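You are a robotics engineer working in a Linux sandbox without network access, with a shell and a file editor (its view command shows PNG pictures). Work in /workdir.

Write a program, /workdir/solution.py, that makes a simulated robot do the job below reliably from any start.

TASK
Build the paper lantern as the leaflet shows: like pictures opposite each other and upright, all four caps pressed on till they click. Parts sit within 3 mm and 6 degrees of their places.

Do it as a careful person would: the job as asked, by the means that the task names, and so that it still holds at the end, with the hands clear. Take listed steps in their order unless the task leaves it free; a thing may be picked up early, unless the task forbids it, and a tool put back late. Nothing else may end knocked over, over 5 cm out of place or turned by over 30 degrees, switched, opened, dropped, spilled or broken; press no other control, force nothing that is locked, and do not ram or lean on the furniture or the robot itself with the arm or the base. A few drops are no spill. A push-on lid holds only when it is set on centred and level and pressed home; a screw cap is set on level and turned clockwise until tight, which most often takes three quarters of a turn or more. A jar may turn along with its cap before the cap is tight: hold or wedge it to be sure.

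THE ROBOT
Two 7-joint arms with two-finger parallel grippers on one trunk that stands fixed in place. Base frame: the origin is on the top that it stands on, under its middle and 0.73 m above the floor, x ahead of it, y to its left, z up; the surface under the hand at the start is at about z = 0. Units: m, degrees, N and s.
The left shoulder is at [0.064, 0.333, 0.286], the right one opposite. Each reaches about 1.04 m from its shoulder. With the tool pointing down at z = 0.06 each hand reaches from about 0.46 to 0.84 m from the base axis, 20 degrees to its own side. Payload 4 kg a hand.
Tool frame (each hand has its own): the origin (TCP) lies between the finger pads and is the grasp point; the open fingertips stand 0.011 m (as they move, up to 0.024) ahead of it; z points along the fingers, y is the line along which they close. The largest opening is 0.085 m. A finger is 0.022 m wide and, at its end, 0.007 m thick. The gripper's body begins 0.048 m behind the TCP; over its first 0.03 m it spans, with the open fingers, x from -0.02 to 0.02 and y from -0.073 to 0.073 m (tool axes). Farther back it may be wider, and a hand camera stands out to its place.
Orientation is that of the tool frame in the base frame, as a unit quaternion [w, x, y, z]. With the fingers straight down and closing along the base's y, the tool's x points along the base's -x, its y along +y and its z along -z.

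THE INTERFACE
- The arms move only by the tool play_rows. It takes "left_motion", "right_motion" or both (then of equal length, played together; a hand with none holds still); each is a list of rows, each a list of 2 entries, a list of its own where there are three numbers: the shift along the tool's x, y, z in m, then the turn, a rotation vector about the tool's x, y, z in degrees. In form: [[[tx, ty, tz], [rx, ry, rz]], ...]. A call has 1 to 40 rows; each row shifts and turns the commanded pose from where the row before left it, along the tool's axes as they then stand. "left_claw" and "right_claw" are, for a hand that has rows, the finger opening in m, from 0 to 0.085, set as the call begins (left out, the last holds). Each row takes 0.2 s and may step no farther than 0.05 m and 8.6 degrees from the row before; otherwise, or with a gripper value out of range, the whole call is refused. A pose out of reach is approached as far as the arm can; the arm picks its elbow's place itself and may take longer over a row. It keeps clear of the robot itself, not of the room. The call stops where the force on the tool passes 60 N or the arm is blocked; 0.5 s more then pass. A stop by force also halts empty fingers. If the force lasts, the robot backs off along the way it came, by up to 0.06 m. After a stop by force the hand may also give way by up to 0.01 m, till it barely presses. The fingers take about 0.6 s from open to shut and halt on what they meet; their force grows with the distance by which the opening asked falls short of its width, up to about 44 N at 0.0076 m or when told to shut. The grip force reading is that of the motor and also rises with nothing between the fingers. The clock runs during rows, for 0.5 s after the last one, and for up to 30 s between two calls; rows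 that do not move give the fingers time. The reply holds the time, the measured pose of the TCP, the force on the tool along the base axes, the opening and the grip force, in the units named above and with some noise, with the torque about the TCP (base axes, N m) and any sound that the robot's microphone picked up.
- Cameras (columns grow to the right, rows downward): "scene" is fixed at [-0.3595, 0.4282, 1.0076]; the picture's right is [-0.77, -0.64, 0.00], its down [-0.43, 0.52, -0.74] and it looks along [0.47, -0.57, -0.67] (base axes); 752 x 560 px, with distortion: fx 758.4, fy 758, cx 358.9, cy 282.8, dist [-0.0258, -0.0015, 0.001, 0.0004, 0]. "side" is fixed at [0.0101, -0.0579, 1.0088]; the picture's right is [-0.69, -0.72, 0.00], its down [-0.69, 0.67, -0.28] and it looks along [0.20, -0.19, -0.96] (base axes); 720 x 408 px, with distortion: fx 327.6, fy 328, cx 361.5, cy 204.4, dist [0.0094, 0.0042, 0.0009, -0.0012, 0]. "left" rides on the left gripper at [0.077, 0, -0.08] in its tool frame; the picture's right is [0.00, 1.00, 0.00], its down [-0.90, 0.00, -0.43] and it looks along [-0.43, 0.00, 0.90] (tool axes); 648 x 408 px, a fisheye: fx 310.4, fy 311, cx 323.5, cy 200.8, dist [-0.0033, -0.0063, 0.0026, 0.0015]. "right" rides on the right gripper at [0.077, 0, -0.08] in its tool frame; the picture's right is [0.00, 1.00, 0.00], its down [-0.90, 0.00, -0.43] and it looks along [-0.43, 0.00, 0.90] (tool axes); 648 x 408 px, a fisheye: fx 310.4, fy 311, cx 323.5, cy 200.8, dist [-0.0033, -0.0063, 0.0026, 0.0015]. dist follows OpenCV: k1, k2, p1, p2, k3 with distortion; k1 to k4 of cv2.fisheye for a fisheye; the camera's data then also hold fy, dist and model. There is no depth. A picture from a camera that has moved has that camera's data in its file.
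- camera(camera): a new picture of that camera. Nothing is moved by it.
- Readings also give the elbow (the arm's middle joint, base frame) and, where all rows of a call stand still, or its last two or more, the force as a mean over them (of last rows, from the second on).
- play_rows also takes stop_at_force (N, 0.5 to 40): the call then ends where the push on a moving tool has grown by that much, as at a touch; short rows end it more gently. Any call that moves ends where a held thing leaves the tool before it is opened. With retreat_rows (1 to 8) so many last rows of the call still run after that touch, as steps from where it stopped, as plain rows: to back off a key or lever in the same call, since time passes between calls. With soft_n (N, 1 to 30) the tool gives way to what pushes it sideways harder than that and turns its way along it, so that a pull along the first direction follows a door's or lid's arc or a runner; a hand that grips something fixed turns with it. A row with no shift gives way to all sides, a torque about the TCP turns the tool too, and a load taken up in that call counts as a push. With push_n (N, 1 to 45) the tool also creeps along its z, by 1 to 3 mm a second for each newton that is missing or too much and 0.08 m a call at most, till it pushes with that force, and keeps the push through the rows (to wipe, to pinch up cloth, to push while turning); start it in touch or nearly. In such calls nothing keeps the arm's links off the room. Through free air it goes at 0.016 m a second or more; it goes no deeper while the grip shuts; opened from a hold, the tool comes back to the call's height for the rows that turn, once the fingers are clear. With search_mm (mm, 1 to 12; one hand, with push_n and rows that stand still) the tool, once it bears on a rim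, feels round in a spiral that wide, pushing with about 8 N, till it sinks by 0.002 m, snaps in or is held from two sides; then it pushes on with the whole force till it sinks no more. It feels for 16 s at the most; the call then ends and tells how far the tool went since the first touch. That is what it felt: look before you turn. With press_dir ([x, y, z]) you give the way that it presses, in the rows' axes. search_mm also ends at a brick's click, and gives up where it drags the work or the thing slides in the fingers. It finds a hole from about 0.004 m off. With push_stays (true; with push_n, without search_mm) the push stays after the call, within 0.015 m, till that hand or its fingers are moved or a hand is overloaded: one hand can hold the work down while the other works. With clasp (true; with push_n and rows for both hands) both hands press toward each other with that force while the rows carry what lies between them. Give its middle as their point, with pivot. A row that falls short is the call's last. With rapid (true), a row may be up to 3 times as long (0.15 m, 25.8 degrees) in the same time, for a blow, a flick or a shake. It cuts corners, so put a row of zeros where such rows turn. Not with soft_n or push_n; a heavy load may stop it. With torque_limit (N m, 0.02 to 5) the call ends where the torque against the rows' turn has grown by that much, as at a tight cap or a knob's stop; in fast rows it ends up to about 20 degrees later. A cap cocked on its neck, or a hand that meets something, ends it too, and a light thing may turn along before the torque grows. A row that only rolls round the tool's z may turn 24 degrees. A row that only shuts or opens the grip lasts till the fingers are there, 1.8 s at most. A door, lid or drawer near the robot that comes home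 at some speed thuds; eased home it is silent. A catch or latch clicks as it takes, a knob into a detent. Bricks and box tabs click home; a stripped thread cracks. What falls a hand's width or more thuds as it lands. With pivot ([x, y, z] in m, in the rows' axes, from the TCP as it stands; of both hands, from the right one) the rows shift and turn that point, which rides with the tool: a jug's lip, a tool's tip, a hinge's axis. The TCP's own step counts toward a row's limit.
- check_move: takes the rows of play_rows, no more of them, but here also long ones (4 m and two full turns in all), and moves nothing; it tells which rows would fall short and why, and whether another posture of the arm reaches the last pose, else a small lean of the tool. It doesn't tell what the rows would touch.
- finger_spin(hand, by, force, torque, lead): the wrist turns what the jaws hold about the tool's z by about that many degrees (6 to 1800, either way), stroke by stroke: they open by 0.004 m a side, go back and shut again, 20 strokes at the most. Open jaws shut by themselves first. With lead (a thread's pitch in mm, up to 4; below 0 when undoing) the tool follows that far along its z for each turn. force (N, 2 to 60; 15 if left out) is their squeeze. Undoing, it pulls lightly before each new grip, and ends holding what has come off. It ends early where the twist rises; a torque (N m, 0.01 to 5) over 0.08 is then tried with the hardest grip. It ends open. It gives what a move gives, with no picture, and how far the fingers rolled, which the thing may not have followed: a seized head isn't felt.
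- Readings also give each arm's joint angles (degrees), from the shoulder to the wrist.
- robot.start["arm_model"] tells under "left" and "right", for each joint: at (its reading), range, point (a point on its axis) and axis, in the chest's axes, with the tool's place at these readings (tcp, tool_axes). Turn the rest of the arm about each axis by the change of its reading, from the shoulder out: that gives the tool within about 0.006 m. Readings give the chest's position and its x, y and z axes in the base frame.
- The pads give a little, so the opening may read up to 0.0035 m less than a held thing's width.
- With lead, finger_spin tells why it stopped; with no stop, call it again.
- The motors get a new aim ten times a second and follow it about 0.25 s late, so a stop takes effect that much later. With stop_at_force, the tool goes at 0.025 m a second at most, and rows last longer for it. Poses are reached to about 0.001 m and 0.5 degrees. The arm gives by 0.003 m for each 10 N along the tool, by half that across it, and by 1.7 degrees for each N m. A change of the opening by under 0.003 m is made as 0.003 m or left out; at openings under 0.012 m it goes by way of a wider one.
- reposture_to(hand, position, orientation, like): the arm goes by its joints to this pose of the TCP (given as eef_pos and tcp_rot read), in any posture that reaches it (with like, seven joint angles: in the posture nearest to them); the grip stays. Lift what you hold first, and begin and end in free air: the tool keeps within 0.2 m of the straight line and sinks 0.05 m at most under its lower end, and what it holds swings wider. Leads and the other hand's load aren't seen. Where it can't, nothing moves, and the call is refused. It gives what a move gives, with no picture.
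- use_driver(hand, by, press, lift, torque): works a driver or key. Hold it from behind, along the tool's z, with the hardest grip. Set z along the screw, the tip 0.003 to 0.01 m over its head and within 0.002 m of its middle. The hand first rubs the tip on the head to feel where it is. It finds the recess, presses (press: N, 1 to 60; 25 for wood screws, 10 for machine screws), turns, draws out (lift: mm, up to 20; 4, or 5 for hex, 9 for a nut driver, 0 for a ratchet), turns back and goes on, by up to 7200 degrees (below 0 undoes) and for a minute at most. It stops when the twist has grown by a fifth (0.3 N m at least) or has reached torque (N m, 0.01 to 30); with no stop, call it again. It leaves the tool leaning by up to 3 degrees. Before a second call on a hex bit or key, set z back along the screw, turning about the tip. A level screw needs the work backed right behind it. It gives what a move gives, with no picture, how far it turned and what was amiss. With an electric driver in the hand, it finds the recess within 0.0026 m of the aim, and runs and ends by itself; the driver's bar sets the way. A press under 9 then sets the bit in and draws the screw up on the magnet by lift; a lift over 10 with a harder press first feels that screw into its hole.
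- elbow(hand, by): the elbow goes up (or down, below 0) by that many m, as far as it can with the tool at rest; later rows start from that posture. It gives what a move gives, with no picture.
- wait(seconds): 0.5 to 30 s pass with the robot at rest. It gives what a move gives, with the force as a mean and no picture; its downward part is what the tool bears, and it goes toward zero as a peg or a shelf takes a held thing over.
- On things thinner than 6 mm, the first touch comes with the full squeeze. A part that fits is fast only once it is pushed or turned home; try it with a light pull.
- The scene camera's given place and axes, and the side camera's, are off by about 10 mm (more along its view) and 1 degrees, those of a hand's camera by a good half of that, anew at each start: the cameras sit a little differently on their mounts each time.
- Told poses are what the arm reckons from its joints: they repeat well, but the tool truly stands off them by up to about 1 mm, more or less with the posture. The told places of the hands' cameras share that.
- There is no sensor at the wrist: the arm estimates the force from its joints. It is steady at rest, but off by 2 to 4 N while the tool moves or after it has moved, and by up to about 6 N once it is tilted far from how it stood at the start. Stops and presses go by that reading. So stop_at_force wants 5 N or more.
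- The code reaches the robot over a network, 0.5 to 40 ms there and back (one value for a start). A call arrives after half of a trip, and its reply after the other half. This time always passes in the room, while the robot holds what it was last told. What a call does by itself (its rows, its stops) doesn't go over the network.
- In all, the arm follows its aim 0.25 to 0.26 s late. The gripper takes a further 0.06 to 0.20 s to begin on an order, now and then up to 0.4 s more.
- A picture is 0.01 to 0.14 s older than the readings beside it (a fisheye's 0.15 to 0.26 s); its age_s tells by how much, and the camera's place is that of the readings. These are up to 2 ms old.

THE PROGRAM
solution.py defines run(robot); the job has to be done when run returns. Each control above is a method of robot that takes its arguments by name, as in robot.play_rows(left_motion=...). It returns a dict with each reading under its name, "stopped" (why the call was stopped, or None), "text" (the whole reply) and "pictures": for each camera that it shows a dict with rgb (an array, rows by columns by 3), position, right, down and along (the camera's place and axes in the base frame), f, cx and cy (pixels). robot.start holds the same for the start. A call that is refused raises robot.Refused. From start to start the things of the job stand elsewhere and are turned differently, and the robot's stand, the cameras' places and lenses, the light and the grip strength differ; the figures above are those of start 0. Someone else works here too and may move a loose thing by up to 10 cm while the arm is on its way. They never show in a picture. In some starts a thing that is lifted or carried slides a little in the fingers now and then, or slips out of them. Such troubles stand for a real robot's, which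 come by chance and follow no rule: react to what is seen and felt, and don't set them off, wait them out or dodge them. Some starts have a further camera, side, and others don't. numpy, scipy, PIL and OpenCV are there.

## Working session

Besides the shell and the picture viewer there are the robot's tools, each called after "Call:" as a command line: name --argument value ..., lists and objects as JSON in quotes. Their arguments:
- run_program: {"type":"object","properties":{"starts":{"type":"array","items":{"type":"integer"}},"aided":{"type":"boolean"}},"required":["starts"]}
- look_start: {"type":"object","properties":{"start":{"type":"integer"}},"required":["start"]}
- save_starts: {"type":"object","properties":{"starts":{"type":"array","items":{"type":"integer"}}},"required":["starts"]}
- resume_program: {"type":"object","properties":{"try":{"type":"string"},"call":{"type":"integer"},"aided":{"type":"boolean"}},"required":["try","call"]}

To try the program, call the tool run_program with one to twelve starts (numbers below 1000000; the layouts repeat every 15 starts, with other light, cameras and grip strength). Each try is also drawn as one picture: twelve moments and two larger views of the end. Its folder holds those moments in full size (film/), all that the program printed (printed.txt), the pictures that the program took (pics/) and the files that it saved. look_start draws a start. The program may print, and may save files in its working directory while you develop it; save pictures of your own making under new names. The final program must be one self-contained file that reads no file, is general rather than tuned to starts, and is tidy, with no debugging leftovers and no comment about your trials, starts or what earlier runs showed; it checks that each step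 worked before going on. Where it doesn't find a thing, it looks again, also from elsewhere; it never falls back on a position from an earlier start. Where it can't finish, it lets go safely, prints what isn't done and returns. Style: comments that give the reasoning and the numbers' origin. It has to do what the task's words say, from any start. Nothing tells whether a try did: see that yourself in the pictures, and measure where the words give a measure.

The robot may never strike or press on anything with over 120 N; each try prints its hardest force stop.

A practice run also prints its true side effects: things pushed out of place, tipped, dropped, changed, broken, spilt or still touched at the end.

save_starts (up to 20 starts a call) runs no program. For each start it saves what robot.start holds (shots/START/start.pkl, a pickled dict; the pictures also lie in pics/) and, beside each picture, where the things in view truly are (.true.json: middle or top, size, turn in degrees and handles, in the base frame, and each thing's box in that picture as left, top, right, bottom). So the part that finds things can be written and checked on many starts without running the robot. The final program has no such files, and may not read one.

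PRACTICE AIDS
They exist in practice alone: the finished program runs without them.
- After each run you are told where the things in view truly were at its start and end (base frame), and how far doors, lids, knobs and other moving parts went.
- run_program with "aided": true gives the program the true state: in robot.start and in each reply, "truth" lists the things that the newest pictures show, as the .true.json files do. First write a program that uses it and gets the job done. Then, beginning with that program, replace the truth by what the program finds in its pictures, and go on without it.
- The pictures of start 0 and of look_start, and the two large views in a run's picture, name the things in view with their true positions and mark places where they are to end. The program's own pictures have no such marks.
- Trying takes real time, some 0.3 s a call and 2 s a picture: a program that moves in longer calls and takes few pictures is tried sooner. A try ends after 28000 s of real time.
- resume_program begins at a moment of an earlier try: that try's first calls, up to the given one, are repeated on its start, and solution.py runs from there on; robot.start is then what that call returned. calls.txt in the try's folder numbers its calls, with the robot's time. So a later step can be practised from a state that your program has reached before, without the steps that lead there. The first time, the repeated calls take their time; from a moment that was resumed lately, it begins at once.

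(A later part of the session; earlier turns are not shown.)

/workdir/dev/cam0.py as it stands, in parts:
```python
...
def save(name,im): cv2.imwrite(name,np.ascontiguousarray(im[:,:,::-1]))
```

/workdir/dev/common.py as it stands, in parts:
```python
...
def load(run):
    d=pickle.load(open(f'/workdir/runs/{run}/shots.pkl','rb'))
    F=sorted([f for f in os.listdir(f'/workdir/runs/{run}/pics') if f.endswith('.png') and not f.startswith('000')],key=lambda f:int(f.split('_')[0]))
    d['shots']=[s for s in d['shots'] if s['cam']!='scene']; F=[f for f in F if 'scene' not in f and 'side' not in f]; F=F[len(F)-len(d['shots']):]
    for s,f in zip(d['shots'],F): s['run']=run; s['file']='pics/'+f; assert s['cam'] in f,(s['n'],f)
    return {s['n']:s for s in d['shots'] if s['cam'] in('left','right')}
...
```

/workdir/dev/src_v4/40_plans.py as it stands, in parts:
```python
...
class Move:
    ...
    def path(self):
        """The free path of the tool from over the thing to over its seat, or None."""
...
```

```bash
cd /workdir && awk '$1>=666 && $1<=760' runs/092_start3021/log.txt | cut -c1-165 | grep " l " | head -48; sed -n 127,156p src/50_hands.py; grep -n "panel rack" src/10_things.py src/40_plans.py src/60_cell.py
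```

```text
677 911.7 l command<_dropping<straight 1 [1.4 0.1 0.7]  -> [0.6018, -0.2663, 0.1827] lean 60.0 yaw -94.8 F [3.3, 0.8, 3.3] op 0.0051 33.4 q [24, 64, -16, 54, -56, 50
678 913.4 l command<_dropping<feel 6 [-23.4  -0.3  13.5]  -> [0.6025, -0.266, 0.1558] lean 59.4 yaw -94.8 F [3.3, -0.5, 3.6] op 0.0051 33.9 q [24, 66, -16, 54, -56, 
679 914.1 l command<_dropping<straight 1 [0.1 0.4 0.3]  -> [0.6015, -0.2668, 0.1557] lean 59.9 yaw -95.3 F [3.3, 0.0, 3.1] op 0.0051 34.0 q [24, 66, -17, 55, -56, 48
680 914.8 l command<_dropping<straight 1 [-0.3 -0.6 -0.5]  -> [0.6025, -0.2662, 0.1553] lean 59.7 yaw -94.5 F [3.2, -0.3, 3.2] op 0.0051 33.6 q [24, 66, -16, 53, -56
681 915.6 l command<_dropping<straight 1 [ 0.4  0.4 -0.1]  -> [0.6029, -0.2658, 0.1565] lean 59.8 yaw -95.2 F [3.3, -0.1, 3.4] op 0.0051 33.7 q [24, 66, -17, 54, -56
682 916.3 l command<_dropping<straight 1 [-0.4  0.7  0.9]  -> [0.6017, -0.2664, 0.1554] lean 59.8 yaw -95.2 F [2.6, -0.2, 3.0] op 0.0051 33.2 q [24, 66, -17, 55, -56
683 917.4 l command<_dropping<creep 3 [-1.3 -0.   0.7]  -> [0.6015, -0.2666, 0.1541] lean 59.8 yaw -95.4 F [2.1, -0.1, 3.6] op 0.0051 33.3 q [24, 66, -17, 55, -56, 4
684 918.5 l command<_dropping<creep 3 [-1.3 -0.   0.7]  -> [0.6017, -0.2665, 0.1526] lean 59.8 yaw -95.2 F [2.4, -0.3, 3.4] op 0.0051 33.9 q [24, 66, -17, 55, -56, 4
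685 919.6 l command<_dropping<creep 3 [-1.3 -0.   0.7]  -> [0.6015, -0.2665, 0.1512] lean 59.8 yaw -95.4 F [2.6, -0.7, 3.2] op 0.0051 33.8 q [24, 66, -17, 55, -56, 4
686 920.8 l command<_dropping<creep 3 [-1.3 -0.   0.7]  -> [0.602, -0.2664, 0.15] lean 59.7 yaw -94.6 F [2.7, -1.2, 2.6] op 0.0051 33.9 q [24, 67, -17, 54, -56, 48, 
687 921.9 l command<_dropping<creep 3 [-1.3 -0.   0.7]  -> [0.6019, -0.2666, 0.1477] lean 59.7 yaw -94.6 F [2.6, -0.7, 3.5] op 0.0051 33.8 q [24, 67, -17, 54, -56, 4
688 923.0 l command<_dropping<creep 3 [-1.3 -0.   0.7]  -> [0.6019, -0.2665, 0.1468] lean 59.7 yaw -94.6 F [2.9, -1.1, 3.7] op 0.0051 33.5 q [24, 67, -17, 54, -56, 4
689 924.1 l command<_dropping<creep 3 [-1.3 -0.   0.7]  -> [0.602, -0.266, 0.1464] lean 60.1 yaw -94.7 F [3.5, -0.9, 5.6] op 0.0051 33.7 q [24, 67, -17, 54, -56, 48,
690 925.3 l command<_dropping<creep 3 [-1.3 -0.   0.7]  -> [0.6023, -0.2657, 0.1461] lean 60.1 yaw -94.7 F [2.8, -0.2, 7.7] op 0.0051 33.1 q [23, 67, -17, 54, -56, 4
691 926.4 l command<_dropping<straight 3 [ 33.    0.2 -18.9]  -> [0.6016, -0.2662, 0.1811] lean 59.6 yaw -94.8 F [3.3, -0.9, 2.2] op 0.0051 34.0 q [24, 64, -16, 53, 
692 927.1 l command<_dropping<steady_look 1 [0. 0. 0.]  -> [0.6013, -0.2664, 0.1816] lean 59.7 yaw -94.6 F [3.6, 0.0, 2.3] op 0.0051 33.5 q [24, 64, -16, 53, -55, 50
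704 948.1 l command<_dropping<straight 1 [ 1.5 -0.9 -1.9]  -> [0.6024, -0.266, 0.184] lean 60.1 yaw -95.1 F [3.1, -0.2, 2.7] op 0.0051 33.7 q [24, 64, -17, 54, -55, 
705 948.9 l command<_dropping<straight 1 [-0.4  0.4 -0.1]  -> [0.602, -0.2648, 0.1836] lean 60.2 yaw -95.1 F [2.9, -0.3, 3.2] op 0.0051 34.2 q [24, 64, -17, 54, -55,
706 949.6 l command<_dropping<straight 1 [ 0.5 -0.1  0.8]  -> [0.6023, -0.2664, 0.1839] lean 59.8 yaw -96.1 F [3.6, 0.3, 3.4] op 0.0051 33.7 q [24, 64, -17, 54, -55,
707 950.3 l command<_dropping<straight 1 [-0.5  0.3 -0.5]  -> [0.602, -0.2652, 0.184] lean 60.1 yaw -95.2 F [3.1, 0.0, 2.5] op 0.0051 33.2 q [24, 64, -17, 54, -55, 5
708 952.0 l command<_dropping<feel 6 [-23.4  -0.1  14.1]  -> [0.6019, -0.2658, 0.1559] lean 60.1 yaw -95.2 F [1.5, 0.9, 4.0] op 0.0051 33.5 q [23, 66, -18, 54, -55, 
709 952.8 l command<_dropping<straight 1 [ 0.6 -0.2 -0.5]  -> [0.6015, -0.2658, 0.1571] lean 60.1 yaw -95.5 F [1.4, 0.3, 4.2] op 0.0051 33.8 q [23, 66, -18, 54, -55,
710 953.6 l command<_dropping<straight 1 [-0.4 -0.6  0.1]  -> [0.6023, -0.2652, 0.1565] lean 60.4 yaw -95.7 F [1.9, -0.3, 2.5] op 0.0051 33.6 q [23, 66, -18, 54, -56
711 954.5 l command<_dropping<straight 1 [0.4 0.2 0.4]  -> [0.6023, -0.2663, 0.1567] lean 60.1 yaw -95.1 F [2.3, -0.4, 1.8] op 0.0051 33.8 q [23, 66, -18, 54, -55, 4
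712 955.2 l command<_dropping<straight 1 [-0.3  0.3 -0.5]  -> [0.6024, -0.2663, 0.1567] lean 60.1 yaw -95.2 F [2.2, -0.4, 1.7] op 0.0051 33.7 q [23, 66, -18, 54, -55
713 956.3 l command<_dropping<creep 3 [-1.2  0.   0.7]  -> [0.6023, -0.2662, 0.1554] lean 60.1 yaw -95.2 F [2.1, 0.1, 1.6] op 0.0051 33.9 q [23, 66, -18, 54, -55, 48
714 957.4 l command<_dropping<creep 3 [-1.2  0.   0.7]  -> [0.6023, -0.2662, 0.1542] lean 60.1 yaw -95.2 F [1.7, 0.5, 2.7] op 0.0051 33.8 q [23, 66, -18, 54, -55, 48
715 958.5 l command<_dropping<creep 3 [-1.2  0.   0.7]  -> [0.6022, -0.266, 0.152] lean 60.1 yaw -95.1 F [2.0, 1.0, 2.5] op 0.0051 33.4 q [23, 67, -18, 54, -55, 48, 
716 959.7 l command<_dropping<creep 3 [-1.2  0.   0.7]  -> [0.6023, -0.266, 0.1509] lean 60.1 yaw -95.2 F [2.3, 1.0, 2.9] op 0.0051 33.7 q [23, 67, -18, 54, -55, 48,
717 960.8 l command<_dropping<creep 3 [-1.2  0.   0.7]  -> [0.6025, -0.2661, 0.1499] lean 60.1 yaw -95.2 F [2.7, 0.8, 3.0] op 0.0051 33.6 q [23, 67, -18, 54, -55, 48
718 961.9 l command<_dropping<creep 3 [-1.2  0.   0.7]  -> [0.6022, -0.2659, 0.1487] lean 60.1 yaw -95.2 F [2.6, 0.4, 2.4] op 0.0051 33.5 q [23, 67, -18, 54, -55, 48
719 963.0 l command<_dropping<creep 3 [-1.2  0.   0.7]  -> [0.6022, -0.2658, 0.1474] lean 60.1 yaw -95.2 F [3.2, 0.6, 2.6] op 0.0051 33.8 q [23, 67, -18, 54, -55, 48
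720 964.2 l command<_dropping<creep 3 [-1.2  0.   0.7]  -> [0.6023, -0.266, 0.1461] lean 60.2 yaw -95.2 F [2.6, 0.8, 4.1] op 0.0051 34.4 q [23, 67, -18, 54, -55, 48,
721 965.3 l command<_dropping<creep 3 [-1.2  0.   0.7]  -> [0.6024, -0.266, 0.146] lean 60.3 yaw -95.2 F [2.5, 1.0, 6.1] op 0.0051 33.7 q [23, 67, -18, 54, -55, 48, 
722 966.4 l command<_dropping<creep 3 [-1.2  0.   0.7]  -> [0.6025, -0.2661, 0.146] lean 60.3 yaw -95.2 F [2.2, 1.3, 7.3] op 0.0051 33.7 q [23, 67, -18, 54, -55, 48,
723 967.7 l command<_dropping<straight 3 [ 33.   -0.  -18.8]  -> [0.6019, -0.2654, 0.1815] lean 60.3 yaw -95.9 F [3.7, 0.3, 2.6] op 0.0051 33.6 q [23, 64, -18, 54, -
724 968.5 l command<_dropping<steady_look 1 [0. 0. 0.]  -> [0.602, -0.2653, 0.1806] lean 60.3 yaw -95.8 F [4.0, 0.4, 2.4] op 0.0051 33.1 q [23, 64, -18, 54, -54, 49,
736 989.5 l command<_dropping<straight 1 [ 3.9 -0.2 -0.5]  -> [0.6022, -0.2669, 0.1845] lean 59.0 yaw -95.9 F [4.2, -0.4, 3.6] op 0.0051 33.9 q [24, 64, -16, 52, -53
737 990.2 l command<_dropping<straight 1 [-0.2  0.3  0.2]  -> [0.6022, -0.2671, 0.1844] lean 59.3 yaw -94.7 F [3.1, 0.3, 3.3] op 0.0051 33.8 q [24, 64, -17, 53, -53,
738 990.9 l command<_dropping<straight 1 [-0.2  0.3 -0.1]  -> [0.602, -0.2672, 0.1843] lean 59.3 yaw -94.7 F [2.9, 0.1, 3.3] op 0.0051 33.5 q [24, 64, -17, 53, -53, 
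739 991.6 l command<_dropping<straight 1 [-0.2  0.1 -0.2]  -> [0.6009, -0.2665, 0.1835] lean 59.0 yaw -95.2 F [3.1, 0.9, 4.0] op 0.0051 33.8 q [24, 64, -17, 53, -53,
740 993.4 l command<_dropping<feel 6 [-22.4  -1.1  13.8]  -> [0.6027, -0.2673, 0.1578] lean 59.1 yaw -95.1 F [2.7, -0.1, 2.4] op 0.0051 33.8 q [24, 66, -16, 53, -55,
741 994.1 l command<_dropping<straight 1 [-0.7  0.8  0. ]  -> [0.6019, -0.2671, 0.1573] lean 59.1 yaw -95.8 F [3.1, -1.5, 3.1] op 0.0051 33.9 q [24, 66, -16, 53, -55
742 994.8 l command<_dropping<straight 1 [-0.2 -0.  -0.1]  -> [0.6017, -0.267, 0.1568] lean 59.3 yaw -94.5 F [4.5, -1.1, 2.6] op 0.0051 33.6 q [24, 66, -16, 53, -55,
743 995.5 l command<_dropping<straight 1 [ 0.3 -0.2 -0.3]  -> [0.6024, -0.2665, 0.1575] lean 58.9 yaw -95.3 F [4.2, -0.2, 2.8] op 0.0051 33.8 q [24, 66, -16, 53, -55
744 996.4 l command<_dropping<straight 1 [-0.   0.4  0.5]  -> [0.6016, -0.2671, 0.1573] lean 59.2 yaw -95.2 F [4.7, 1.0, 3.2] op 0.0051 33.4 q [24, 66, -16, 53, -55,
745 997.5 l command<_dropping<creep 3 [-1.2 -0.   0.7]  -> [0.6018, -0.2667, 0.1563] lean 59.2 yaw -95.2 F [4.6, 0.4, 2.7] op 0.0051 33.6 q [24, 66, -16, 53, -55, 50
746 998.7 l command<_dropping<creep 3 [-1.2 -0.   0.7]  -> [0.6019, -0.2667, 0.1548] lean 59.2 yaw -95.2 F [4.3, 1.1, 2.7] op 0.0051 33.4 q [24, 66, -16, 53, -55, 49
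    def straight(self, target, pace=0.03):
        if self.play(rows_through([self.tool, *spaced([self.tool, target], pace)])):
            raise Trouble(f'the {self.side} hand was stopped: {self.cell.readings["stopped"]}')

    def settle(self, target):
        """Goes to a pose close by, and takes out what the joints' friction leaves over."""
        for _ in range(4):
            if not near(self.tool, target, 0.00035, 0.25):
                self.straight(target, 0.015)
        if not near(self.tool, target, 0.002, 1.5):
            raise OutOfReach(f'the {self.side} hand does not come to its place')

    def feel(self, target, force):
        """Goes toward a pose slowly, and tells whether it was stopped by a touch."""
        return self.play(rows_through([self.tool, *spaced([self.tool, target], 0.005)]), stop_at_force=force)

    def creep(self, target, force):
        """Goes down in steps of 1.5 mm, and tells whether it met something.

        The force is read at rest, where it is good to 1 N, so this feels a far lighter touch.
        """
        forces = []
        for row in rows_through([self.tool, *spaced([self.tool, target], 0.0015)]):
            self.play([row, STILL, STILL])
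            forces.append(self.reading('contact_force')[2])
            if forces[-1] - np.median(forces) > force:
                return True
        return False

    def can_follow(self, poses):
src/10_things.py:187:    'panel rack': [block((0.132, 0.180, 0.028), (0, 0, 0), 'orange')],
src/10_things.py:216:    'panel rack': {'panel': ([shift(0, y, 0.006) for y in (-0.0675, -0.0225, 0.0225, 0.0675)], 0.022)},
src/10_things.py:225:PERIODS = {'leaflet': 360, 'panel rack': 180, 'post rack': 180, 'base': 90, 'crown': 90, 'paper box': 180}
src/60_cell.py:449:KIT = {'leaflet': 1, 'panel rack': 1, 'post rack': 1, 'base': 1, 'crown': 1, 'candle': 1, 'cap': 4}
```

```bash
cd /workdir && sed -n '/NOTE dropping/,$p' runs/092_start3019/printed.txt | grep -v "^END\|^ *$\|stops so far\|review\|find cap\|on_crown\|hand out of reach\|try_at\|CHECK\|fit_\|check_part\|look_at_held\|fetch\|find panel" | cut -c1-170 | head -48; grep "drag" runs/092_start3019/log.txt | grep -v "travel\|reposture\|park\|rise" | cut -c1-210 | head -24; python - <<'E'
from PIL import Image
import pickle
S=pickle.load(open('runs/092_start3023/shots.pkl','rb'))['shots']
sel=[s for s in S if s['n'] in (547,548,551,552,555,556)]
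print([(s['n'],s['file'],[(x['centre'],x['tilt'],x['yaw']) for x in s['truth'] if 'toad' in x['name'] and x['centre'][2]>0.1]) for s in sel])
import glob,re,os
fs=sorted(glob.glob('runs/092_start3023/pics/*.png'),key=lambda f:int(os.path.basename(f).split('_')[0]))
idx=[S.index(s) for s in sel]
print(len(fs),len(S))
ims=[Image.open('runs/092_start3023/'+s['file']).convert('RGB').resize((540,340)) for s in sel if os.path.exists('runs/092_start3023/'+s['file'])]
W=Image.new('RGB',(540*3,340*2))
for i,im in enumerate(ims): W.paste(im,(540*(i//2),340*(i%2)))
W.save('/tmp/m.png')
E
```

```text
NOTE dropping panel at [0.234 0.021 0.215] call 443
  [444] t=571.7 play_rows  ['heard: thud'] [0.2271, -0.059, 0.2149] F [0.7, 0.8, 0.6] 0.0129 0.0
NOTE lies [([0.328, 0.11, 0.003], 90)]
Going on after this: the panel slipped out of the left hand
    [480] confirm panel(1) 0.71 by [-0.9 -1.  -0. ] 0.3 err [ 0.6  0.2 -0.3] -0.3 t90 toadstool
    [480] confirm panel(1) 0.73 by [0.7 0.1 1.3] 0.8 err [1.3 0.3 1. ] -0.5 t90 toadstool
  [484] t=658.2 play_rows stopped in row 12 (left hand): the force on the tool changed [] [0.3274, 0.1091, 0.0163] F [1.5, -0.2, 0.7] 0.0853 0.5
Going on after this: the panel had to be dragged to where both hands reach it
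    [521] confirm panel(1) 0.74 by [-0.  -0.1 -0. ] 0.1 err [ 0.5  0.3 -0.3] 0.4 t90 toadstool
    [521] confirm panel(1) 0.77 by [ 0.2 -0.1 -0.5] 0.5 err [ 0.7  0.2 -0.8] 0.6 t90 toadstool
  [526] t=748.6 play_rows stopped in row 12 (left hand): the force on the tool changed [] [0.3321, 0.134, 0.0162] F [0.7, -0.5, 0.9] 0.0853 0.6
Going on after this: the panel had to be dragged to where both hands reach it
    [563] confirm panel(1) 0.75 by [ 0.1 -0.4 -0. ] 0.1 err [ 0.5  0.3 -0.3] -0.2 t90 toadstool
    [563] confirm panel(1) 0.73 by [-0.2  0.5  0.7] 0.9 err [0.3 0.7 0.4] -0.4 t90 toadstool
  [568] t=837.5 play_rows stopped in row 12 (left hand): the force on the tool changed [] [0.3347, 0.144, 0.0165] F [0.4, -1.2, 3.1] 0.0853 0.2
Going on after this: the panel had to be dragged to where both hands reach it
    [606] confirm panel(1) 0.76 by [ 0.4 -0.1 -0. ] 0.0 err [ 0.2  0.5 -0.3] -0.3 t90 toadstool
    [606] confirm panel(1) 0.74 by [0.5 0.3 1.3] 0.7 err [0.7 0.8 1. ] -0.2 t90 toadstool
    [627] come panel(1) 0.79 by [-1.2 -0.2 -0. ] 0.0 err [-1.   0.4 -0.3] -0.4 t90 toadstool
    [663] look panel(1) 0.81 by [-100.7  -92.4  143.9] 14.2 err [ 0.3 -0.1 -0.4] -0.4 t89 toadstool
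    [670] look panel(1) 0.76 by [-0.1  0.4 -3.2] 2.7 err [ 0.2  0.4 -0.6] -0.7 t86 toadstool
    [675] look panel(1) 0.84 by [ 0.3 -0.3 -0.2] 0.4 err [ 0.5  0.1 -0.8] -0.4 t86 toadstool
    [680] look panel(1) 0.80 by [ 0.1 -0.  -0.2] 0.1 err [ 0.6  0.1 -1. ] -0.3 t86 toadstool
    [685] look panel(1) 0.87 by [-0.2  0.3  0.4] 0.3 err [ 0.4  0.3 -0.6] -0.5 t86 toadstool
    [689] look panel(1) 0.87 by [ 0.1 -0.1 -0.4] 0.3 err [ 0.5  0.3 -0. ] -0.5 t86 toadstool
    [693] look panel(1) 0.88 by [ 0.2 -0.1 -0.2] 0.4 err [-0.2  0.2 -0.2] -0.2 t86 toadstool
    [697] look panel(1) 0.80 by [ 0.  -0.   0.1] 0.2 err [-0.2  0.2 -0.1] -0.1 t86 toadstool
    [701] look panel(1) 0.80 by [-0.2  0.1  0.6] 0.6 err [-0.4  0.3 -0.5] -1.4 t86 toadstool
Going on after this: the panel would not swing down and was laid back
    [744] confirm panel(1) 0.75 by [ 0.2 -0.3 -0. ] 0.1 err [ 1.1  0.5 -0.3] -0.3 t90 toadstool
    [744] confirm panel(1) 0.70 by [0.4 0.2 1.5] 0.6 err [1.5 0.7 1.2] -0.2 t90 toadstool
Going on after this: every way with the panel has failed once
  [749] t=1130.8 play_rows stopped in row 12 (left hand): the force on the tool changed [] [0.3351, 0.1496, 0.0163] F [2.2, -0.6, 0.9] 0.0853 0.5
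Going on after this: the panel had to be dragged to where both hands reach it
    [786] confirm panel(1) 0.77 by [ 0.1 -0.1  0. ] 0.1 err [ 1.2  0.3 -0.3] -0.5 t90 toadstool
    [786] confirm panel(1) 0.79 by [-0.  -0.2 -0.4] 0.5 err [ 1.1  0.1 -0.7] -0.4 t90 toadstool
  [791] t=1219.5 play_rows stopped in row 13 (left hand): the force on the tool changed [] [0.3361, 0.1505, 0.0161] F [1.5, -0.9, 2.1] 0.0853 0.4
Going on after this: the panel had to be dragged to where both hands reach it
    [827] confirm panel(1) 0.74 by [ 0.2 -0.1 -0. ] 0.0 err [ 0.7  0.3 -0.3] 0.4 t90 toadstool
    [827] confirm panel(1) 0.72 by [0.4 0.  1.8] 0.5 err [1.1 0.3 1.5] 0.4 t90 toadstool
  [832] t=1306.5 play_rows stopped in row 12 (left hand): the force on the tool changed [] [0.3344, 0.151, 0.0161] F [1.9, -1.3, 1.9] 0.0853 0.4
Going on after this: the panel had to be dragged to where both hands reach it
    [868] confirm panel(1) 0.74 by [ 0.2 -0.1  0. ] 0.1 err [ 0.3  0.2 -0.3] -0.3 t90 toadstool
    [868] confirm panel(1) 0.75 by [-0.5  0.3  0.9] 0.9 err [-0.2  0.5  0.6] -0.3 t90 toadstool
  [873] t=1394.3 play_rows stopped in row 12 (left hand): the force on the tool changed [] [0.3343, 0.153, 0.0161] F [0.7, -0.8, 0.7] 0.0853 0.9
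Going on after this: the panel had to be dragged to where both hands reach it
    [911] confirm panel(1) 0.72 by [ 0.3 -0.1  0. ] 0.1 err [ 0.8 -0.  -0.3] 0.3 t90 toadstool
    [911] confirm panel(1) 0.73 by [0.6 0.2 1. ] 0.7 err [1.3 0.2 0.7] 0.5 t90 toadstool
485 664.9 l command<_dropping<drag 31 [-47.6 -10.6   0. ]  -> [0.34, 0.1577, 0.0159] lean 0.3 yaw -121.2 F [0.7, -2.7, 8.0] op 0.086 2.0 q [17, 38, -20, 129, 39, 19, 51] 
527 753.4 l command<_dropping<drag 21 [-26.3  -6.6   0. ]  -> [0.34, 0.1597, 0.016] lean 0.1 yaw -112.2 F [-0.4, -2.6, 7.5] op 0.0857 1.7 q [19, 37, -16, 129, 33, 18, 49] 
569 842.2 l command<_dropping<drag 21 [-15.9  -3.6   0. ]  -> [0.3406, 0.1591, 0.0161] lean 0.3 yaw -117.1 F [-0.7, -2.1, 5.5] op 0.0857 1.6 q [20, 37, -15, 129, 30, 18, 56] 
750 1135.6 l command<_dropping<drag 21 [-10.8  -3.4   0. ]  -> [0.34, 0.1589, 0.016] lean 0.1 yaw -117.7 F [1.9, -1.3, 6.7] op 0.0857 0.7 q [20, 37, -15, 129, 31, 18, 56] 
792 1224.2 l command<_dropping<drag 21 [-10.   -3.5   0. ]  -> [0.3404, 0.1594, 0.0157] lean 0.2 yaw -118.2 F [0.9, -1.7, 9.0] op 0.086 1.1 q [19, 37, -16, 129, 32, 18, 55] 
833 1311.3 l command<_dropping<drag 21 [-9.1 -4.   0. ]  -> [0.3407, 0.159, 0.0159] lean 0.1 yaw -118.0 F [1.7, -2.0, 7.7] op 0.0857 0.9 q [18, 37, -18, 128, 35, 19, 52] 
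874 1399.0 l command<_dropping<drag 21 [-7.3 -3.6  0. ]  -> [0.3403, 0.1597, 0.0158] lean 0.2 yaw -118.6 F [0.4, -2.6, 7.7] op 0.086 1.4 q [20, 37, -15, 129, 32, 18, 56] 
916 1488.5 l command<_dropping<drag 21 [-6.4 -3.2  0. ]  -> [0.3398, 0.1587, 0.0159] lean 0.1 yaw -119.1 F [1.0, -0.7, 5.9] op 0.0857 0.7 q [20, 37, -16, 129, 32, 18, 57] 
[(547, 'pics/547_left.png', [([0.311, -0.009, 0.227], 90, -15.0)]), (548, 'pics/548_right.png', [([0.311, -0.009, 0.227], 90, -15.0)]), (551, 'pics/551_left.png', [([0.316, -0.01, 0.21], 90, -15.0)]), (552, 'pics/552_right.png', [([0.316, -0.01, 0.21], 90, -15.0)]), (555, 'pics/555_left.png', [([0.324, -0.013, 0.201], 91, -14.0)]), (556, 'pics/556_right.png', [([0.324, -0.013, 0.201], 91, -14.0)])]Traceback (most recent call last):
  File "<stdin>", line 8, in <module>
ValueError: The truth value of an array with more than one element is ambiguous. Use a.any() or a.all()
```

View /tmp/m.png

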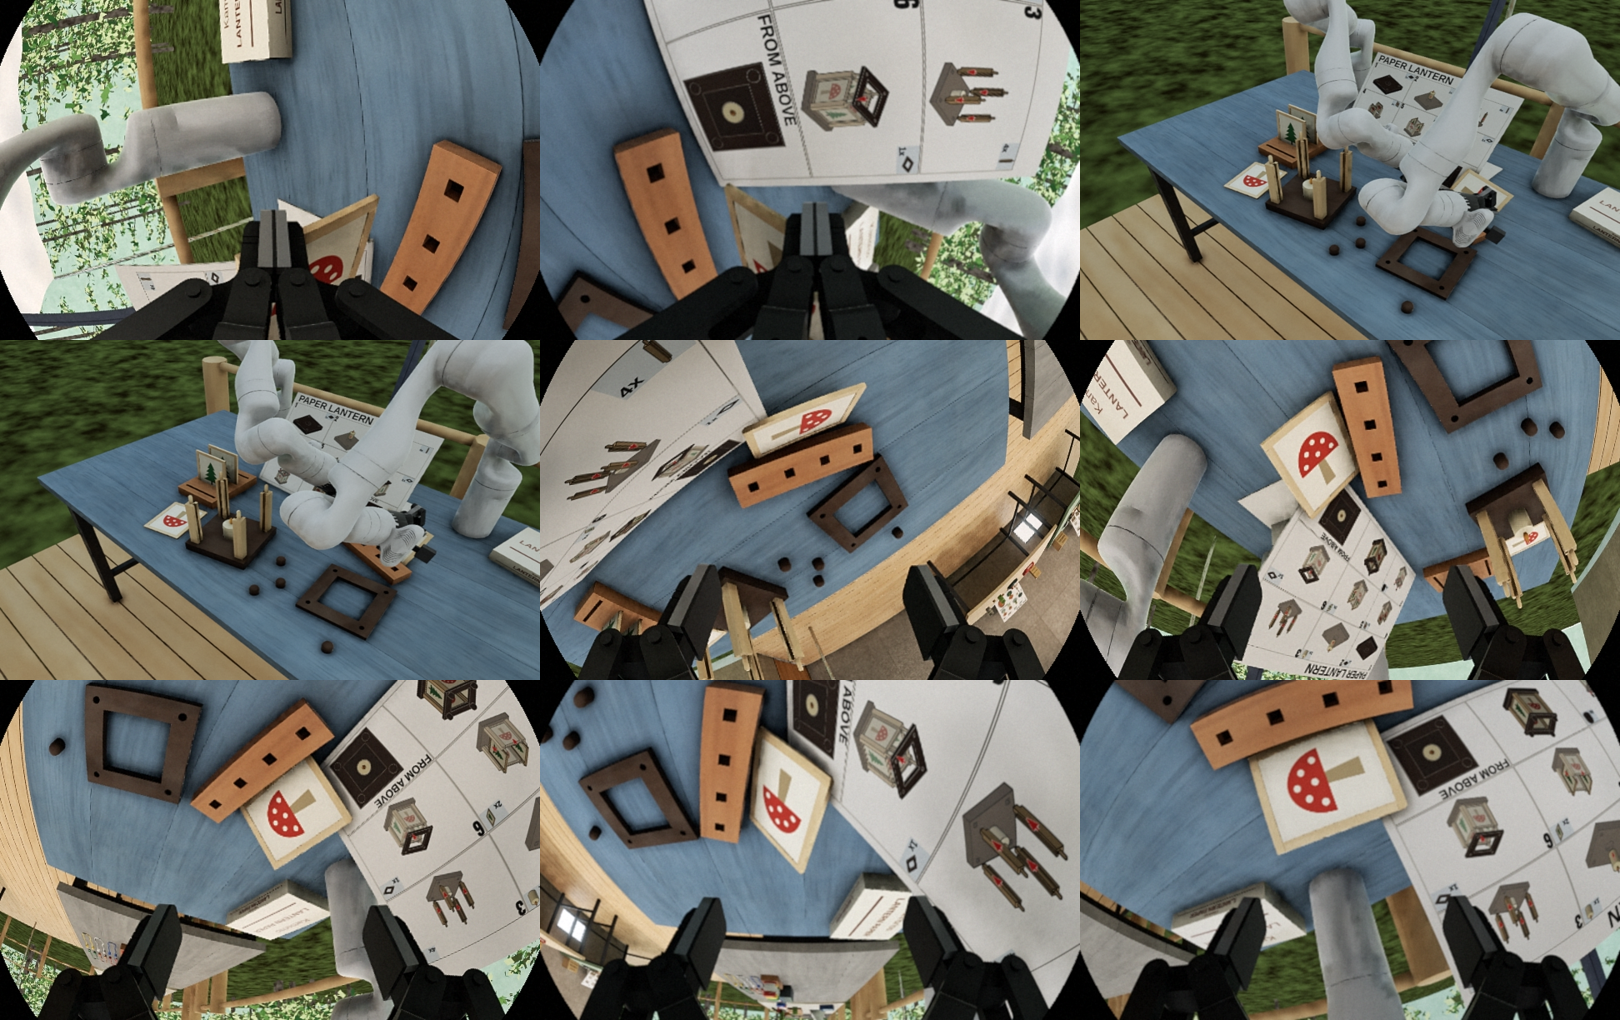

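```bash
cd /workdir && python - <<'E'
from PIL import Image
import os
fs=['547_left','548_right','551_left','552_right','555_left','556_right']
W=Image.new('RGB',(540*3,340*2))
for i,f in enumerate(fs): W.paste(Image.open('runs/092_start3023/pics/%s.png'%f).convert('RGB').resize((540,340)),(540*(i//2),340*(i%2)))
W.save('/tmp/m2.png')
E
awk '$1>=540 && $1<=562' runs/092_start3023/log.txt | cut -c1-150;  sed -n 208,222p src/30_vision.py; sed -n 82,118p src/30_vision.py
```

```text
540 719.0 l move<take<stand_up<choose<_chosen 3 [-1.  0.  0.]  -> [0.4589, -0.0656, 0.0246] lean 10.0 yaw 45.6 F [1.6, 1.4, 5.3] op 0.0 27.7 q [47, 58
541 720.1 l move<take<stand_up<choose<_chosen 3 [-1.  0.  0.]  -> [0.4586, -0.066, 0.0245] lean 10.0 yaw 45.6 F [1.3, 0.5, 4.6] op 0.0 25.1 q [47, 58,
542 721.2 l move<take<stand_up<choose<_chosen 3 [-1. -0.  0.]  -> [0.4586, -0.0661, 0.0245] lean 10.2 yaw 45.6 F [1.5, 1.3, 5.0] op 0.0 24.9 q [47, 58
543 722.4 l move<take<stand_up<choose<_chosen 3 [-1.  0.  0.]  -> [0.4585, -0.0661, 0.0245] lean 9.9 yaw 45.6 F [2.7, 1.8, 4.9] op 0.0 25.2 q [47, 58,
544 723.5 l move<take<stand_up<choose<_chosen 3 [-1.  0.  0.]  -> [0.4585, -0.0661, 0.0245] lean 10.0 yaw 45.7 F [3.7, 2.4, 4.8] op 0.0 24.7 q [47, 58
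545 730.2 l move<stand_up<choose<_chosen<advance 31 [  -7.8  -39.5 -223.7]  -> [0.4565, -0.0651, 0.2491] lean 10.1 yaw 45.8 F [4.0, 3.2, 0.8] op 0.0 2
546 734.1 l move<stand_up<choose<_chosen<advance 17 [  59.6 -127.7   32. ]  -> [0.3711, 0.0544, 0.2484] lean 20.2 yaw 75.4 F [1.3, 4.6, 0.6] op 0.0 25
549 737.1 l move<swing_down<stand_up<choose<_chosen 9 [ 0.  -7.9  0.2]  -> [0.3638, 0.0559, 0.2496] lean 1.5 yaw 74.8 F [2.3, 6.8, 1.3] op 0.0 24.8 q 
550 739.5 l move<swing_down<stand_up<choose<_chosen 9 [0.  7.9 0.2]  -> [0.3717, 0.0539, 0.2485] lean 20.2 yaw 75.4 F [0.8, 3.3, 1.2] op 0.0 25.0 q [4
554 742.1 l move<swing_down<stand_up<choose<_chosen 9 [ 0.  -7.6  0.2]  -> [0.3641, 0.0559, 0.2501] lean 1.7 yaw 74.8 F [2.0, 4.5, 1.0] op 0.0 25.1 q 
557 745.2 l move<stand_up<choose<_chosen<advance 9 [0.  7.6 0.2]  -> [0.3716, 0.0544, 0.249] lean 20.1 yaw 75.1 F [0.6, 7.3, 2.4] op 0.0 24.7 q [42, 3
558 749.1 l move<stand_up<choose<_chosen<advance 17 [-64.1 125.3 -32.7]  -> [0.4571, -0.0645, 0.2498] lean 10.2 yaw 45.8 F [6.3, 3.4, 1.3] op 0.0 25.0
559 755.5 l move<stand_up<choose<_chosen<advance 29 [  7.4  37.4 211.9]  -> [0.4579, -0.0651, 0.0362] lean 10.1 yaw 45.7 F [3.7, 4.7, 2.4] op 0.0 25.2
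560 757.2 l move<stand_up<choose<_chosen<advance 6 [13.  -0.  -0.5]  -> [0.4632, -0.0594, 0.0365] lean 10.3 yaw 45.5 F [0.3, -0.4, 0.7] op 0.0 28.0 q 
561 763.5 l move<stand_up<choose<_chosen<advance 29 [  -7.4  -37.4 -211.9]  -> [0.4616, -0.0595, 0.251] lean 10.3 yaw 45.5 F [-1.0, -0.6, 1.1] op 0.0 


def filling(views, group, things):
    """Of the pixels in which a group of things should show, the share that has their colours, and their number."""
    owners, right, total = np.array([thing for thing, _ in pieces_of(things)]), 0.0, 0.0
    for view in views:
        near = np.flatnonzero(cast(view.eye, view.grid_rays, group)[1] >= 0)
        shown = owners[cast(view.eye, view.grid_rays[near], things)[1]]
        for thing in set(group) & set(shown):
            pixels = view.grid.reshape(1, -1, 2)[:, near[shown == thing]]
            clear = sample(view.clear, pixels)
            right, total = right + (clear * sample(view.colour(thing.shades), pixels)).sum(), total + clear.sum()
    return right / max(total, 1), total * COARSE ** 2


        return mask[:len(self.rgb), :self.rgb.shape[1]]

    def not_robot(self):
        """Mask of where the picture shows the room: not the robot, and not the black rim round the lens."""
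        toward = self.robot_balls[:, :3] - self.eye
        reach = (toward ** 2).sum(1) - (self.robot_balls[:, 3] + self.hand.doubt) ** 2
        hidden = (self.grid_rays @ np.float32(toward[reach > 0]).T > np.sqrt(reach[reach > 0])).any(-1)
        return self.enlarge(~hidden & (length(self.grid - self.centre).ravel() < 0.97 * self.centre[0]))

    def colour(self, name):
        """Mask of the pixels that have a colour, or one of a tuple of colours."""
        if isinstance(name, tuple) and name not in self.masks:
            self.masks[name] = np.max([self.colour(one) for one in name], 0)
        if name not in self.masks:
            red, green, blue = np.moveaxis(np.log(self.image), -1, 0)
            features = (red + green + blue) / 3, red - blue, green - (red + blue) / 2
            mask = np.prod([np.interp(f, span, (0, 1, 1, 0)) for f, span in zip(features, COLOURS[name])], 0)
            if name == 'brown':         # its shaded sides are too dark to show much hue
                mask = np.maximum(mask, np.interp(features[0], (-1.6, -1.2), (1, 0))
                                  * np.interp(features[1], (0.2, 0.35), (0, 1)))
            self.masks[name] = np.uint8(mask * 255)
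        return self.masks[name]

    def unexplained(self, things, table=None):
        """Mask of where the picture shows neither the robot nor one of these things, nor what is off the table."""
        shown = cast(self.eye, self.grid_rays, things)[1] < 0
        if table is not None:
            shown &= cast(self.eye, self.grid_rays, [table])[1] >= 0
        return np.minimum(self.clear, cv2.erode(self.enlarge(shown), np.ones((5, 5))))

    def sees(self, points, things):
        """Whether points on the surface of these things are in sight."""
        toward = points - self.eye
        free = cast(self.eye, unit(toward), things)[0] > length(toward) - 0.002
        return free & (sample(self.clear, self.pixels(points)[None])[0] > 0.9)

Traceback (most recent call last):
  File "<stdin>", line 5, in <module>
FileNotFoundError: [Errno 2] No such file or directory: 'runs/092_start3023/pics/547_left.png'
```

View /tmp/m2.png

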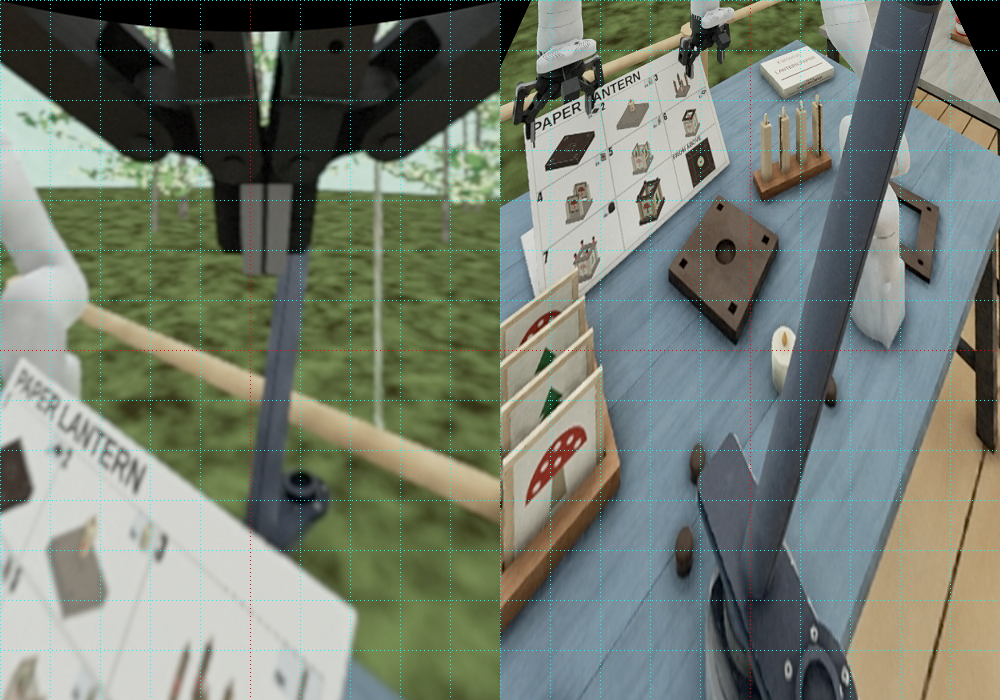

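```bash
cd /workdir && ls runs/092_start3023/pics | grep png | sort -n | awk -F_ '$1>500 && $1<620' | tr '\n' ' '; ls runs/092_start3023/pics | wc -l;  ls runs/092_start3023/pics | grep png | sort -n | tail -30 | tr '\n' ' '
```

```text
503_left.png 509_left.png 537_left.png 541_left.png 557_left.png 559_right.png 596_left.png 597_right.png 600_left.png 601_right.png 604_left.png 605_right.png 420
1412_right.png 1419_right.png 1424_right.png 1434_left.png 1440_left.png 1444_left.png 1448_left.png 1454_right.png 1459_right.png 1463_right.png 1467_right.png 1473_left.png 1478_left.png 1482_left.png 1486_left.png 1492_right.png 1496_right.png 1500_right.png 1504_right.png 1512_left.png 1517_left.png 1521_left.png 1525_left.png 1529_left.png 1535_right.png 1540_right.png 1544_right.png 1548_right.png 1552_right.png 1554_scene.png 
```

```bash
cd /workdir && python - <<'E'
from PIL import Image
fs=['596_left','597_right','600_left','601_right','604_left','605_right']
W=Image.new('RGB',(540*3,340*2))
for i,f in enumerate(fs): W.paste(Image.open('runs/092_start3023/pics/%s.png'%f).convert('RGB').resize((540,340)),(540*(i//2),340*(i%2)))
W.save('/tmp/m3.png')
E
```

```text
(no output)
```

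View /tmp/m3.png

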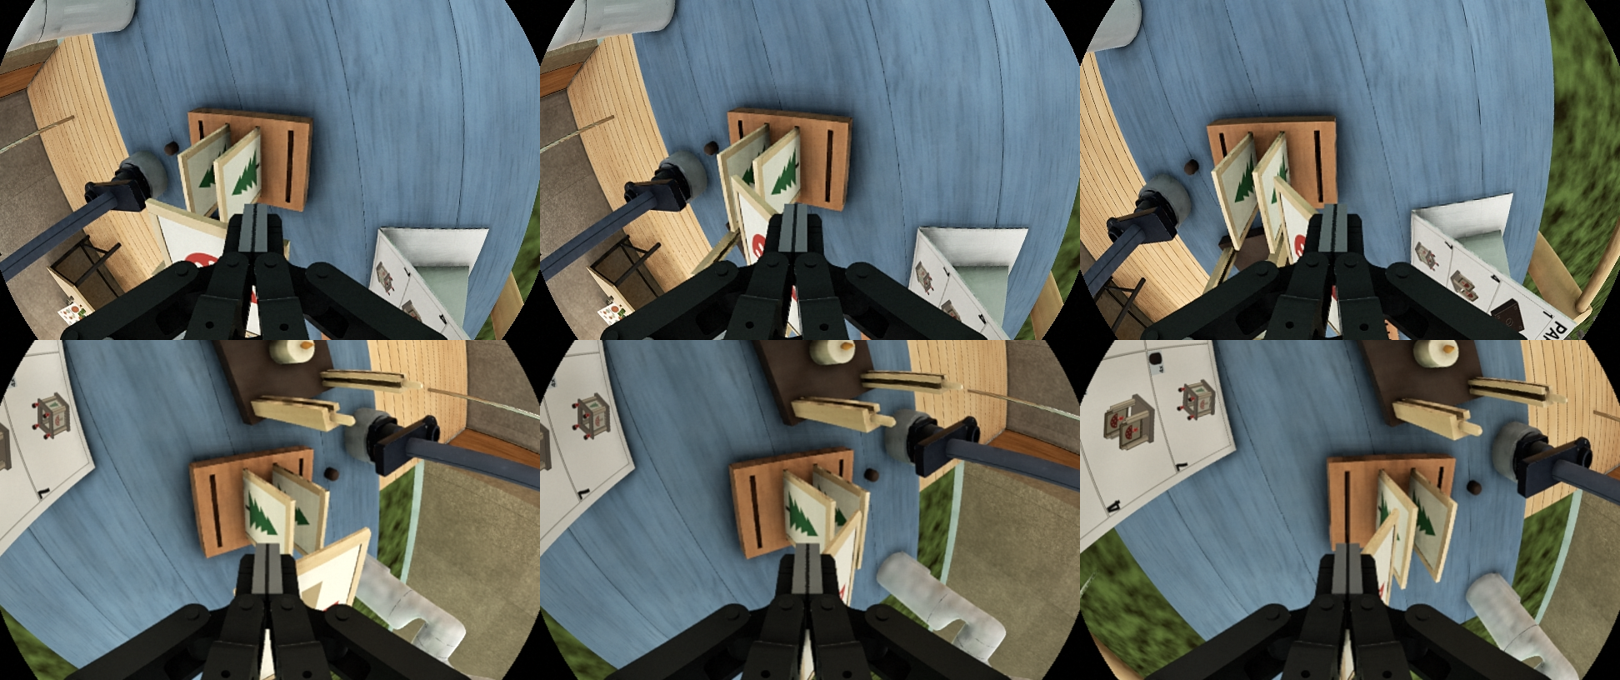

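```bash
cd /workdir && ls dev | tr '\n' ' '; grep -l "shots.pkl" dev/*.py | tr '\n' ' '; sed -n 28,56p src/30_vision.py; cat dev/rep.py 2>/dev/null | head -40
```

```text
45_panel_A.py __pycache__ bench_find.py bench_land.py bench_slide.py bf.sh bl.sh build.sh cam0.py case.sh cases.py clasp0.py clasp_free.py clasp_twist.py common.py drop.py drop4.py ed.py exp10.py exp11.py exp12.py exp13.py exp14.py exp15.py exp16.py exp17.py exp18.py exp19.py exp2.py exp3.py exp4.py exp5.py exp6.py exp7.py exp8.py exp9.py exp_full_aided.py exp_panel.py extra_truth falls.pkl falls.py feas.py feas2.py judge.py lay layouts.py lib0.py mont.py plan_clasps.py plan_drags.py plan_why.py raise0.py raise1.py resume.py show.sh slides.py solution_ctx_start.py solution_run048.py solution_run083.py src_v1 src_v2 src_v3 src_v4 trace.py twist.py why2.py dev/common.py dev/falls.py dev/lib0.py dev/resume.py dev/slides.py dev/trace.py class View:
    """One picture of a hand's fisheye camera.

    told is where the arm reckons the camera to be; the hand's mount error comes on top of that.
    robot_balls are the parts of the robot that may stand in the picture.
    """

    def __init__(self, picture, hand, robot_balls):
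        self.hand, self.robot_balls, self.rgb = hand, robot_balls, picture['rgb']
        self.told = shift(*picture['position'])
        self.told[:3, :3] = Rotation.from_matrix(
            np.array([picture['right'], picture['down'], picture['along']]).T).as_matrix()
        self.focus = np.array([picture['f'], picture['fy']])
        self.centre = np.array([picture['cx'], picture['cy']])
        self.bend = np.r_[np.array(picture['dist'])[::-1], 1]
        rows, columns = self.rgb.shape[:2]
        self.grid = np.stack(np.meshgrid(np.arange(0, columns, COARSE), np.arange(0, rows, COARSE)), -1) + 1.5
        self.grid_local = np.float32(self.rays(self.grid).reshape(-1, 3) @ self.pose[:3, :3])
        self.clear = self.not_robot()
        smooth = cv2.GaussianBlur(self.rgb.astype(np.float32), (0, 0), 0.7) + 4      # 4 tames the grain in the dark
        blue = np.where(self.clear > 127, smooth[..., 2] - smooth[..., 0], 0)
        table = blue > max(0.6 * np.percentile(blue, 98), 6)
        self.useful = table.mean() > 0.015
        self.image = smooth / (np.median(smooth[table], 0) if self.useful else np.float32((110, 136, 154)))
        self.masks = {}

    @property
    def pose(self):
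        return self.told @ self.hand.mount
```

```bash
cd /workdir && cat dev/lib0.py | head -70; sed -n 78,94p src/50_hands.py
```

```text
import numpy as np, time, os, pickle, cv2
from scipy.spatial.transform import Rotation as Rot
np.set_printoptions(precision=4,suppress=True,linewidth=200)
def Rq(q): return Rot.from_quat([q[1],q[2],q[3],q[0]]).as_matrix()
def Rz(a): return Rot.from_euler('z',a,degrees=True).as_matrix()
def Ry(a): return Rot.from_euler('y',a,degrees=True).as_matrix()
def Rx(a): return Rot.from_euler('x',a,degrees=True).as_matrix()
def down(yaw,tilt=0):
    return Rz(yaw)@np.diag([-1.,1,-1])@Ry(tilt)
def rows_to(p0,R0,p1,R1,step=0.045,ang=8,nmin=1):
    rv=Rot.from_matrix(R0.T@R1).as_rotvec()
    n=int(max(nmin,np.ceil(np.linalg.norm(p1-p0)/step),np.ceil(np.degrees(np.linalg.norm(rv))/ang)))
    out=[];R=R0
    for i in range(n):
        out.append([(R.T@(p1-p0)/n).tolist(),np.degrees(rv/n).tolist()]);R=R@Rot.from_rotvec(rv/n).as_matrix()
    return out
class Bot:
    def __init__(s,robot):
        s.r=robot; s.s=robot.start; s.shots=[]; s.truth=robot.start.get('truth')
    def pose(s,h): return np.array(s.s[h+'_eef_pos']),Rq(s.s[h+'_tcp_rot'])
    def upd(s,r):
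        s.s=r
        if r.get('truth'): s.truth=r['truth']
    def extra(s):
        keep=[l for l in s.s['text'].split('\n') if not l.startswith(('left_','right_','chest','time_s','left joints','right joints'))]
        return ' | '.join(k[:90] for k in keep if not k.startswith('stopped'))
    def go(s,h,p,R=None,claw=None,step=0.045,hold=0,nmin=1,**k):
        p0,R0=s.pose(h)
        R=R0 if R is None else R
        rows=rows_to(p0,R0,np.array(p,float),R,step,nmin=nmin)+[[[0,0,0],[0,0,0]]]*hold
        if claw is not None: k[h+'_claw']=claw
        s.upd(s.r.play_rows(**{h+'_motion':rows},**k))
        p1,R1=s.pose(h)
        print('go',h,np.array(p),'err mm',np.round((p1-p)*1e3,1),'deg',np.round(np.degrees(Rot.from_matrix(R1@R.T).as_rotvec()),2),'F',s.s[h+'_contact_force'],'open',s.s[h+'_opening'],s.s[h+'_grasp_force'],(s.s['stopped'] or '')[:75],s.extra())
    def still(s,h,n=3,claw=None,**k):
        if claw is not None: k[h+'_claw']=claw
        s.upd(s.r.play_rows(**{h+'_motion':[[[0,0,0],[0,0,0]]]*n},**k))
        print('still',h,s.pose(h)[0],'F',s.s[h+'_contact_force'],'T',s.s[h+'_torque'],'open',s.s[h+'_opening'],s.s[h+'_grasp_force'],(s.s['stopped'] or '')[:75],s.extra())
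    def shot(s,c,tag=''):
        r=s.r.camera(camera=c)
        if r.get('truth'): s.truth=r['truth']
        d=dict(r['pictures'][c]); d['tag']=tag; d['cam']=c; d['truth']=r.get('truth'); d['state']={k:v for k,v in s.s.items() if k not in('pictures','truth','text')}
        s.shots.append(d)
        cv2.imwrite(f'shot_{len(s.shots)-1:02d}_{tag}.png',d['rgb'][:,:,::-1])
        pickle.dump(s.shots,open('shots.pkl','wb'))
        return d
    def things(s,name): return [t for t in s.truth if name in t['name']]
def cam_pose(target,az,el,dist,off=0):
    """tool pose with the camera at dist from target, looking along azimuth az, el below the horizon"""
    R=down(az,0)@Ry(-(90-el)+25.5+off)
    d=Rz(az)@np.array([np.cos(np.radians(el)),0,-np.sin(np.radians(el))])
    c=np.array(target)-d*dist
    return c-R@np.array([0.077,0,-0.08]),R

def rodrigues(a,ang):
    K=np.array([[0,-a[2],a[1]],[a[2],0,-a[0]],[-a[1],a[0],0]])
    return np.eye(3)+np.sin(ang)[:,None,None]*K+(1-np.cos(ang))[:,None,None]*(K@K)
class Arm:
    def __init__(s,m,chest):
        P=np.array(m['point'])+chest;A=np.array(m['axis'],float);A/=np.linalg.norm(A,axis=1)[:,None];t=np.array(m['tcp'])+chest;T=np.array(m['tool_axes']).T
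        for i in range(7):
            R=Rot.from_rotvec(-np.radians(m['at'][i])*A[i]).as_matrix()
            P[i+1:]=(P[i+1:]-P[i])@R.T+P[i];A[i+1:]=A[i+1:]@R.T;t=R@(t-P[i])+P[i];T=R@T
        s.P,s.A,s.t,s.T=P,A,t,Rot.from_matrix(T).as_matrix()
        s.lim=np.array(m['range']); s.sg=np.sign(A[[0,2,4,6],2])
        s.S=np.array([P[0,0],P[0,1],P[1,2]]); s.a=P[3,2]-P[1,2]; s.b=P[5,2]-P[3,2]; s.c=t[2]-P[5,2]
    def fk(s,q):
        q=np.radians(np.atleast_2d(q)); n=len(q); R=np.tile(np.eye(3),(n,1,1)); p=np.tile(s.P[0],(n,1)); pts=[];ax=[]
        for i in range(7):
            pts.append(p);ax.append(R@s.A[i]);R=R@rodrigues(s.A[i],q[:,i]); p=p+R@((s.P[i+1] if i<6 else s.t)-s.P[i])
        return np.vstack(balls + ([] if self.held is None else [held_balls(self.held, self.grip)]))

    def balls(self):
        """The whole arm as it stands."""
        own = hand_balls(self.reading('opening'))
        points, radii = self.arm.balls(self.joints, own)
        points[:len(own)] = carry(self.tool, own[:, :3])
        column = np.c_[np.linspace(self.arm.foot, self.arm.shoulder, 9), np.full(9, 0.048)]
        return np.vstack([np.c_[points, radii], column])

    def look(self):
        picture = self.cell.robot.camera(camera=self.side)['pictures'][self.side]
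        mast = [np.c_[np.linspace(a, b, 30), np.full(30, radius)] for a, b, radius in Room.MAST]
        return View(picture, self, np.vstack([self.balls(), self.other.balls(), *mast]))

    # -------------------------------------------------------------------------------- rows
```

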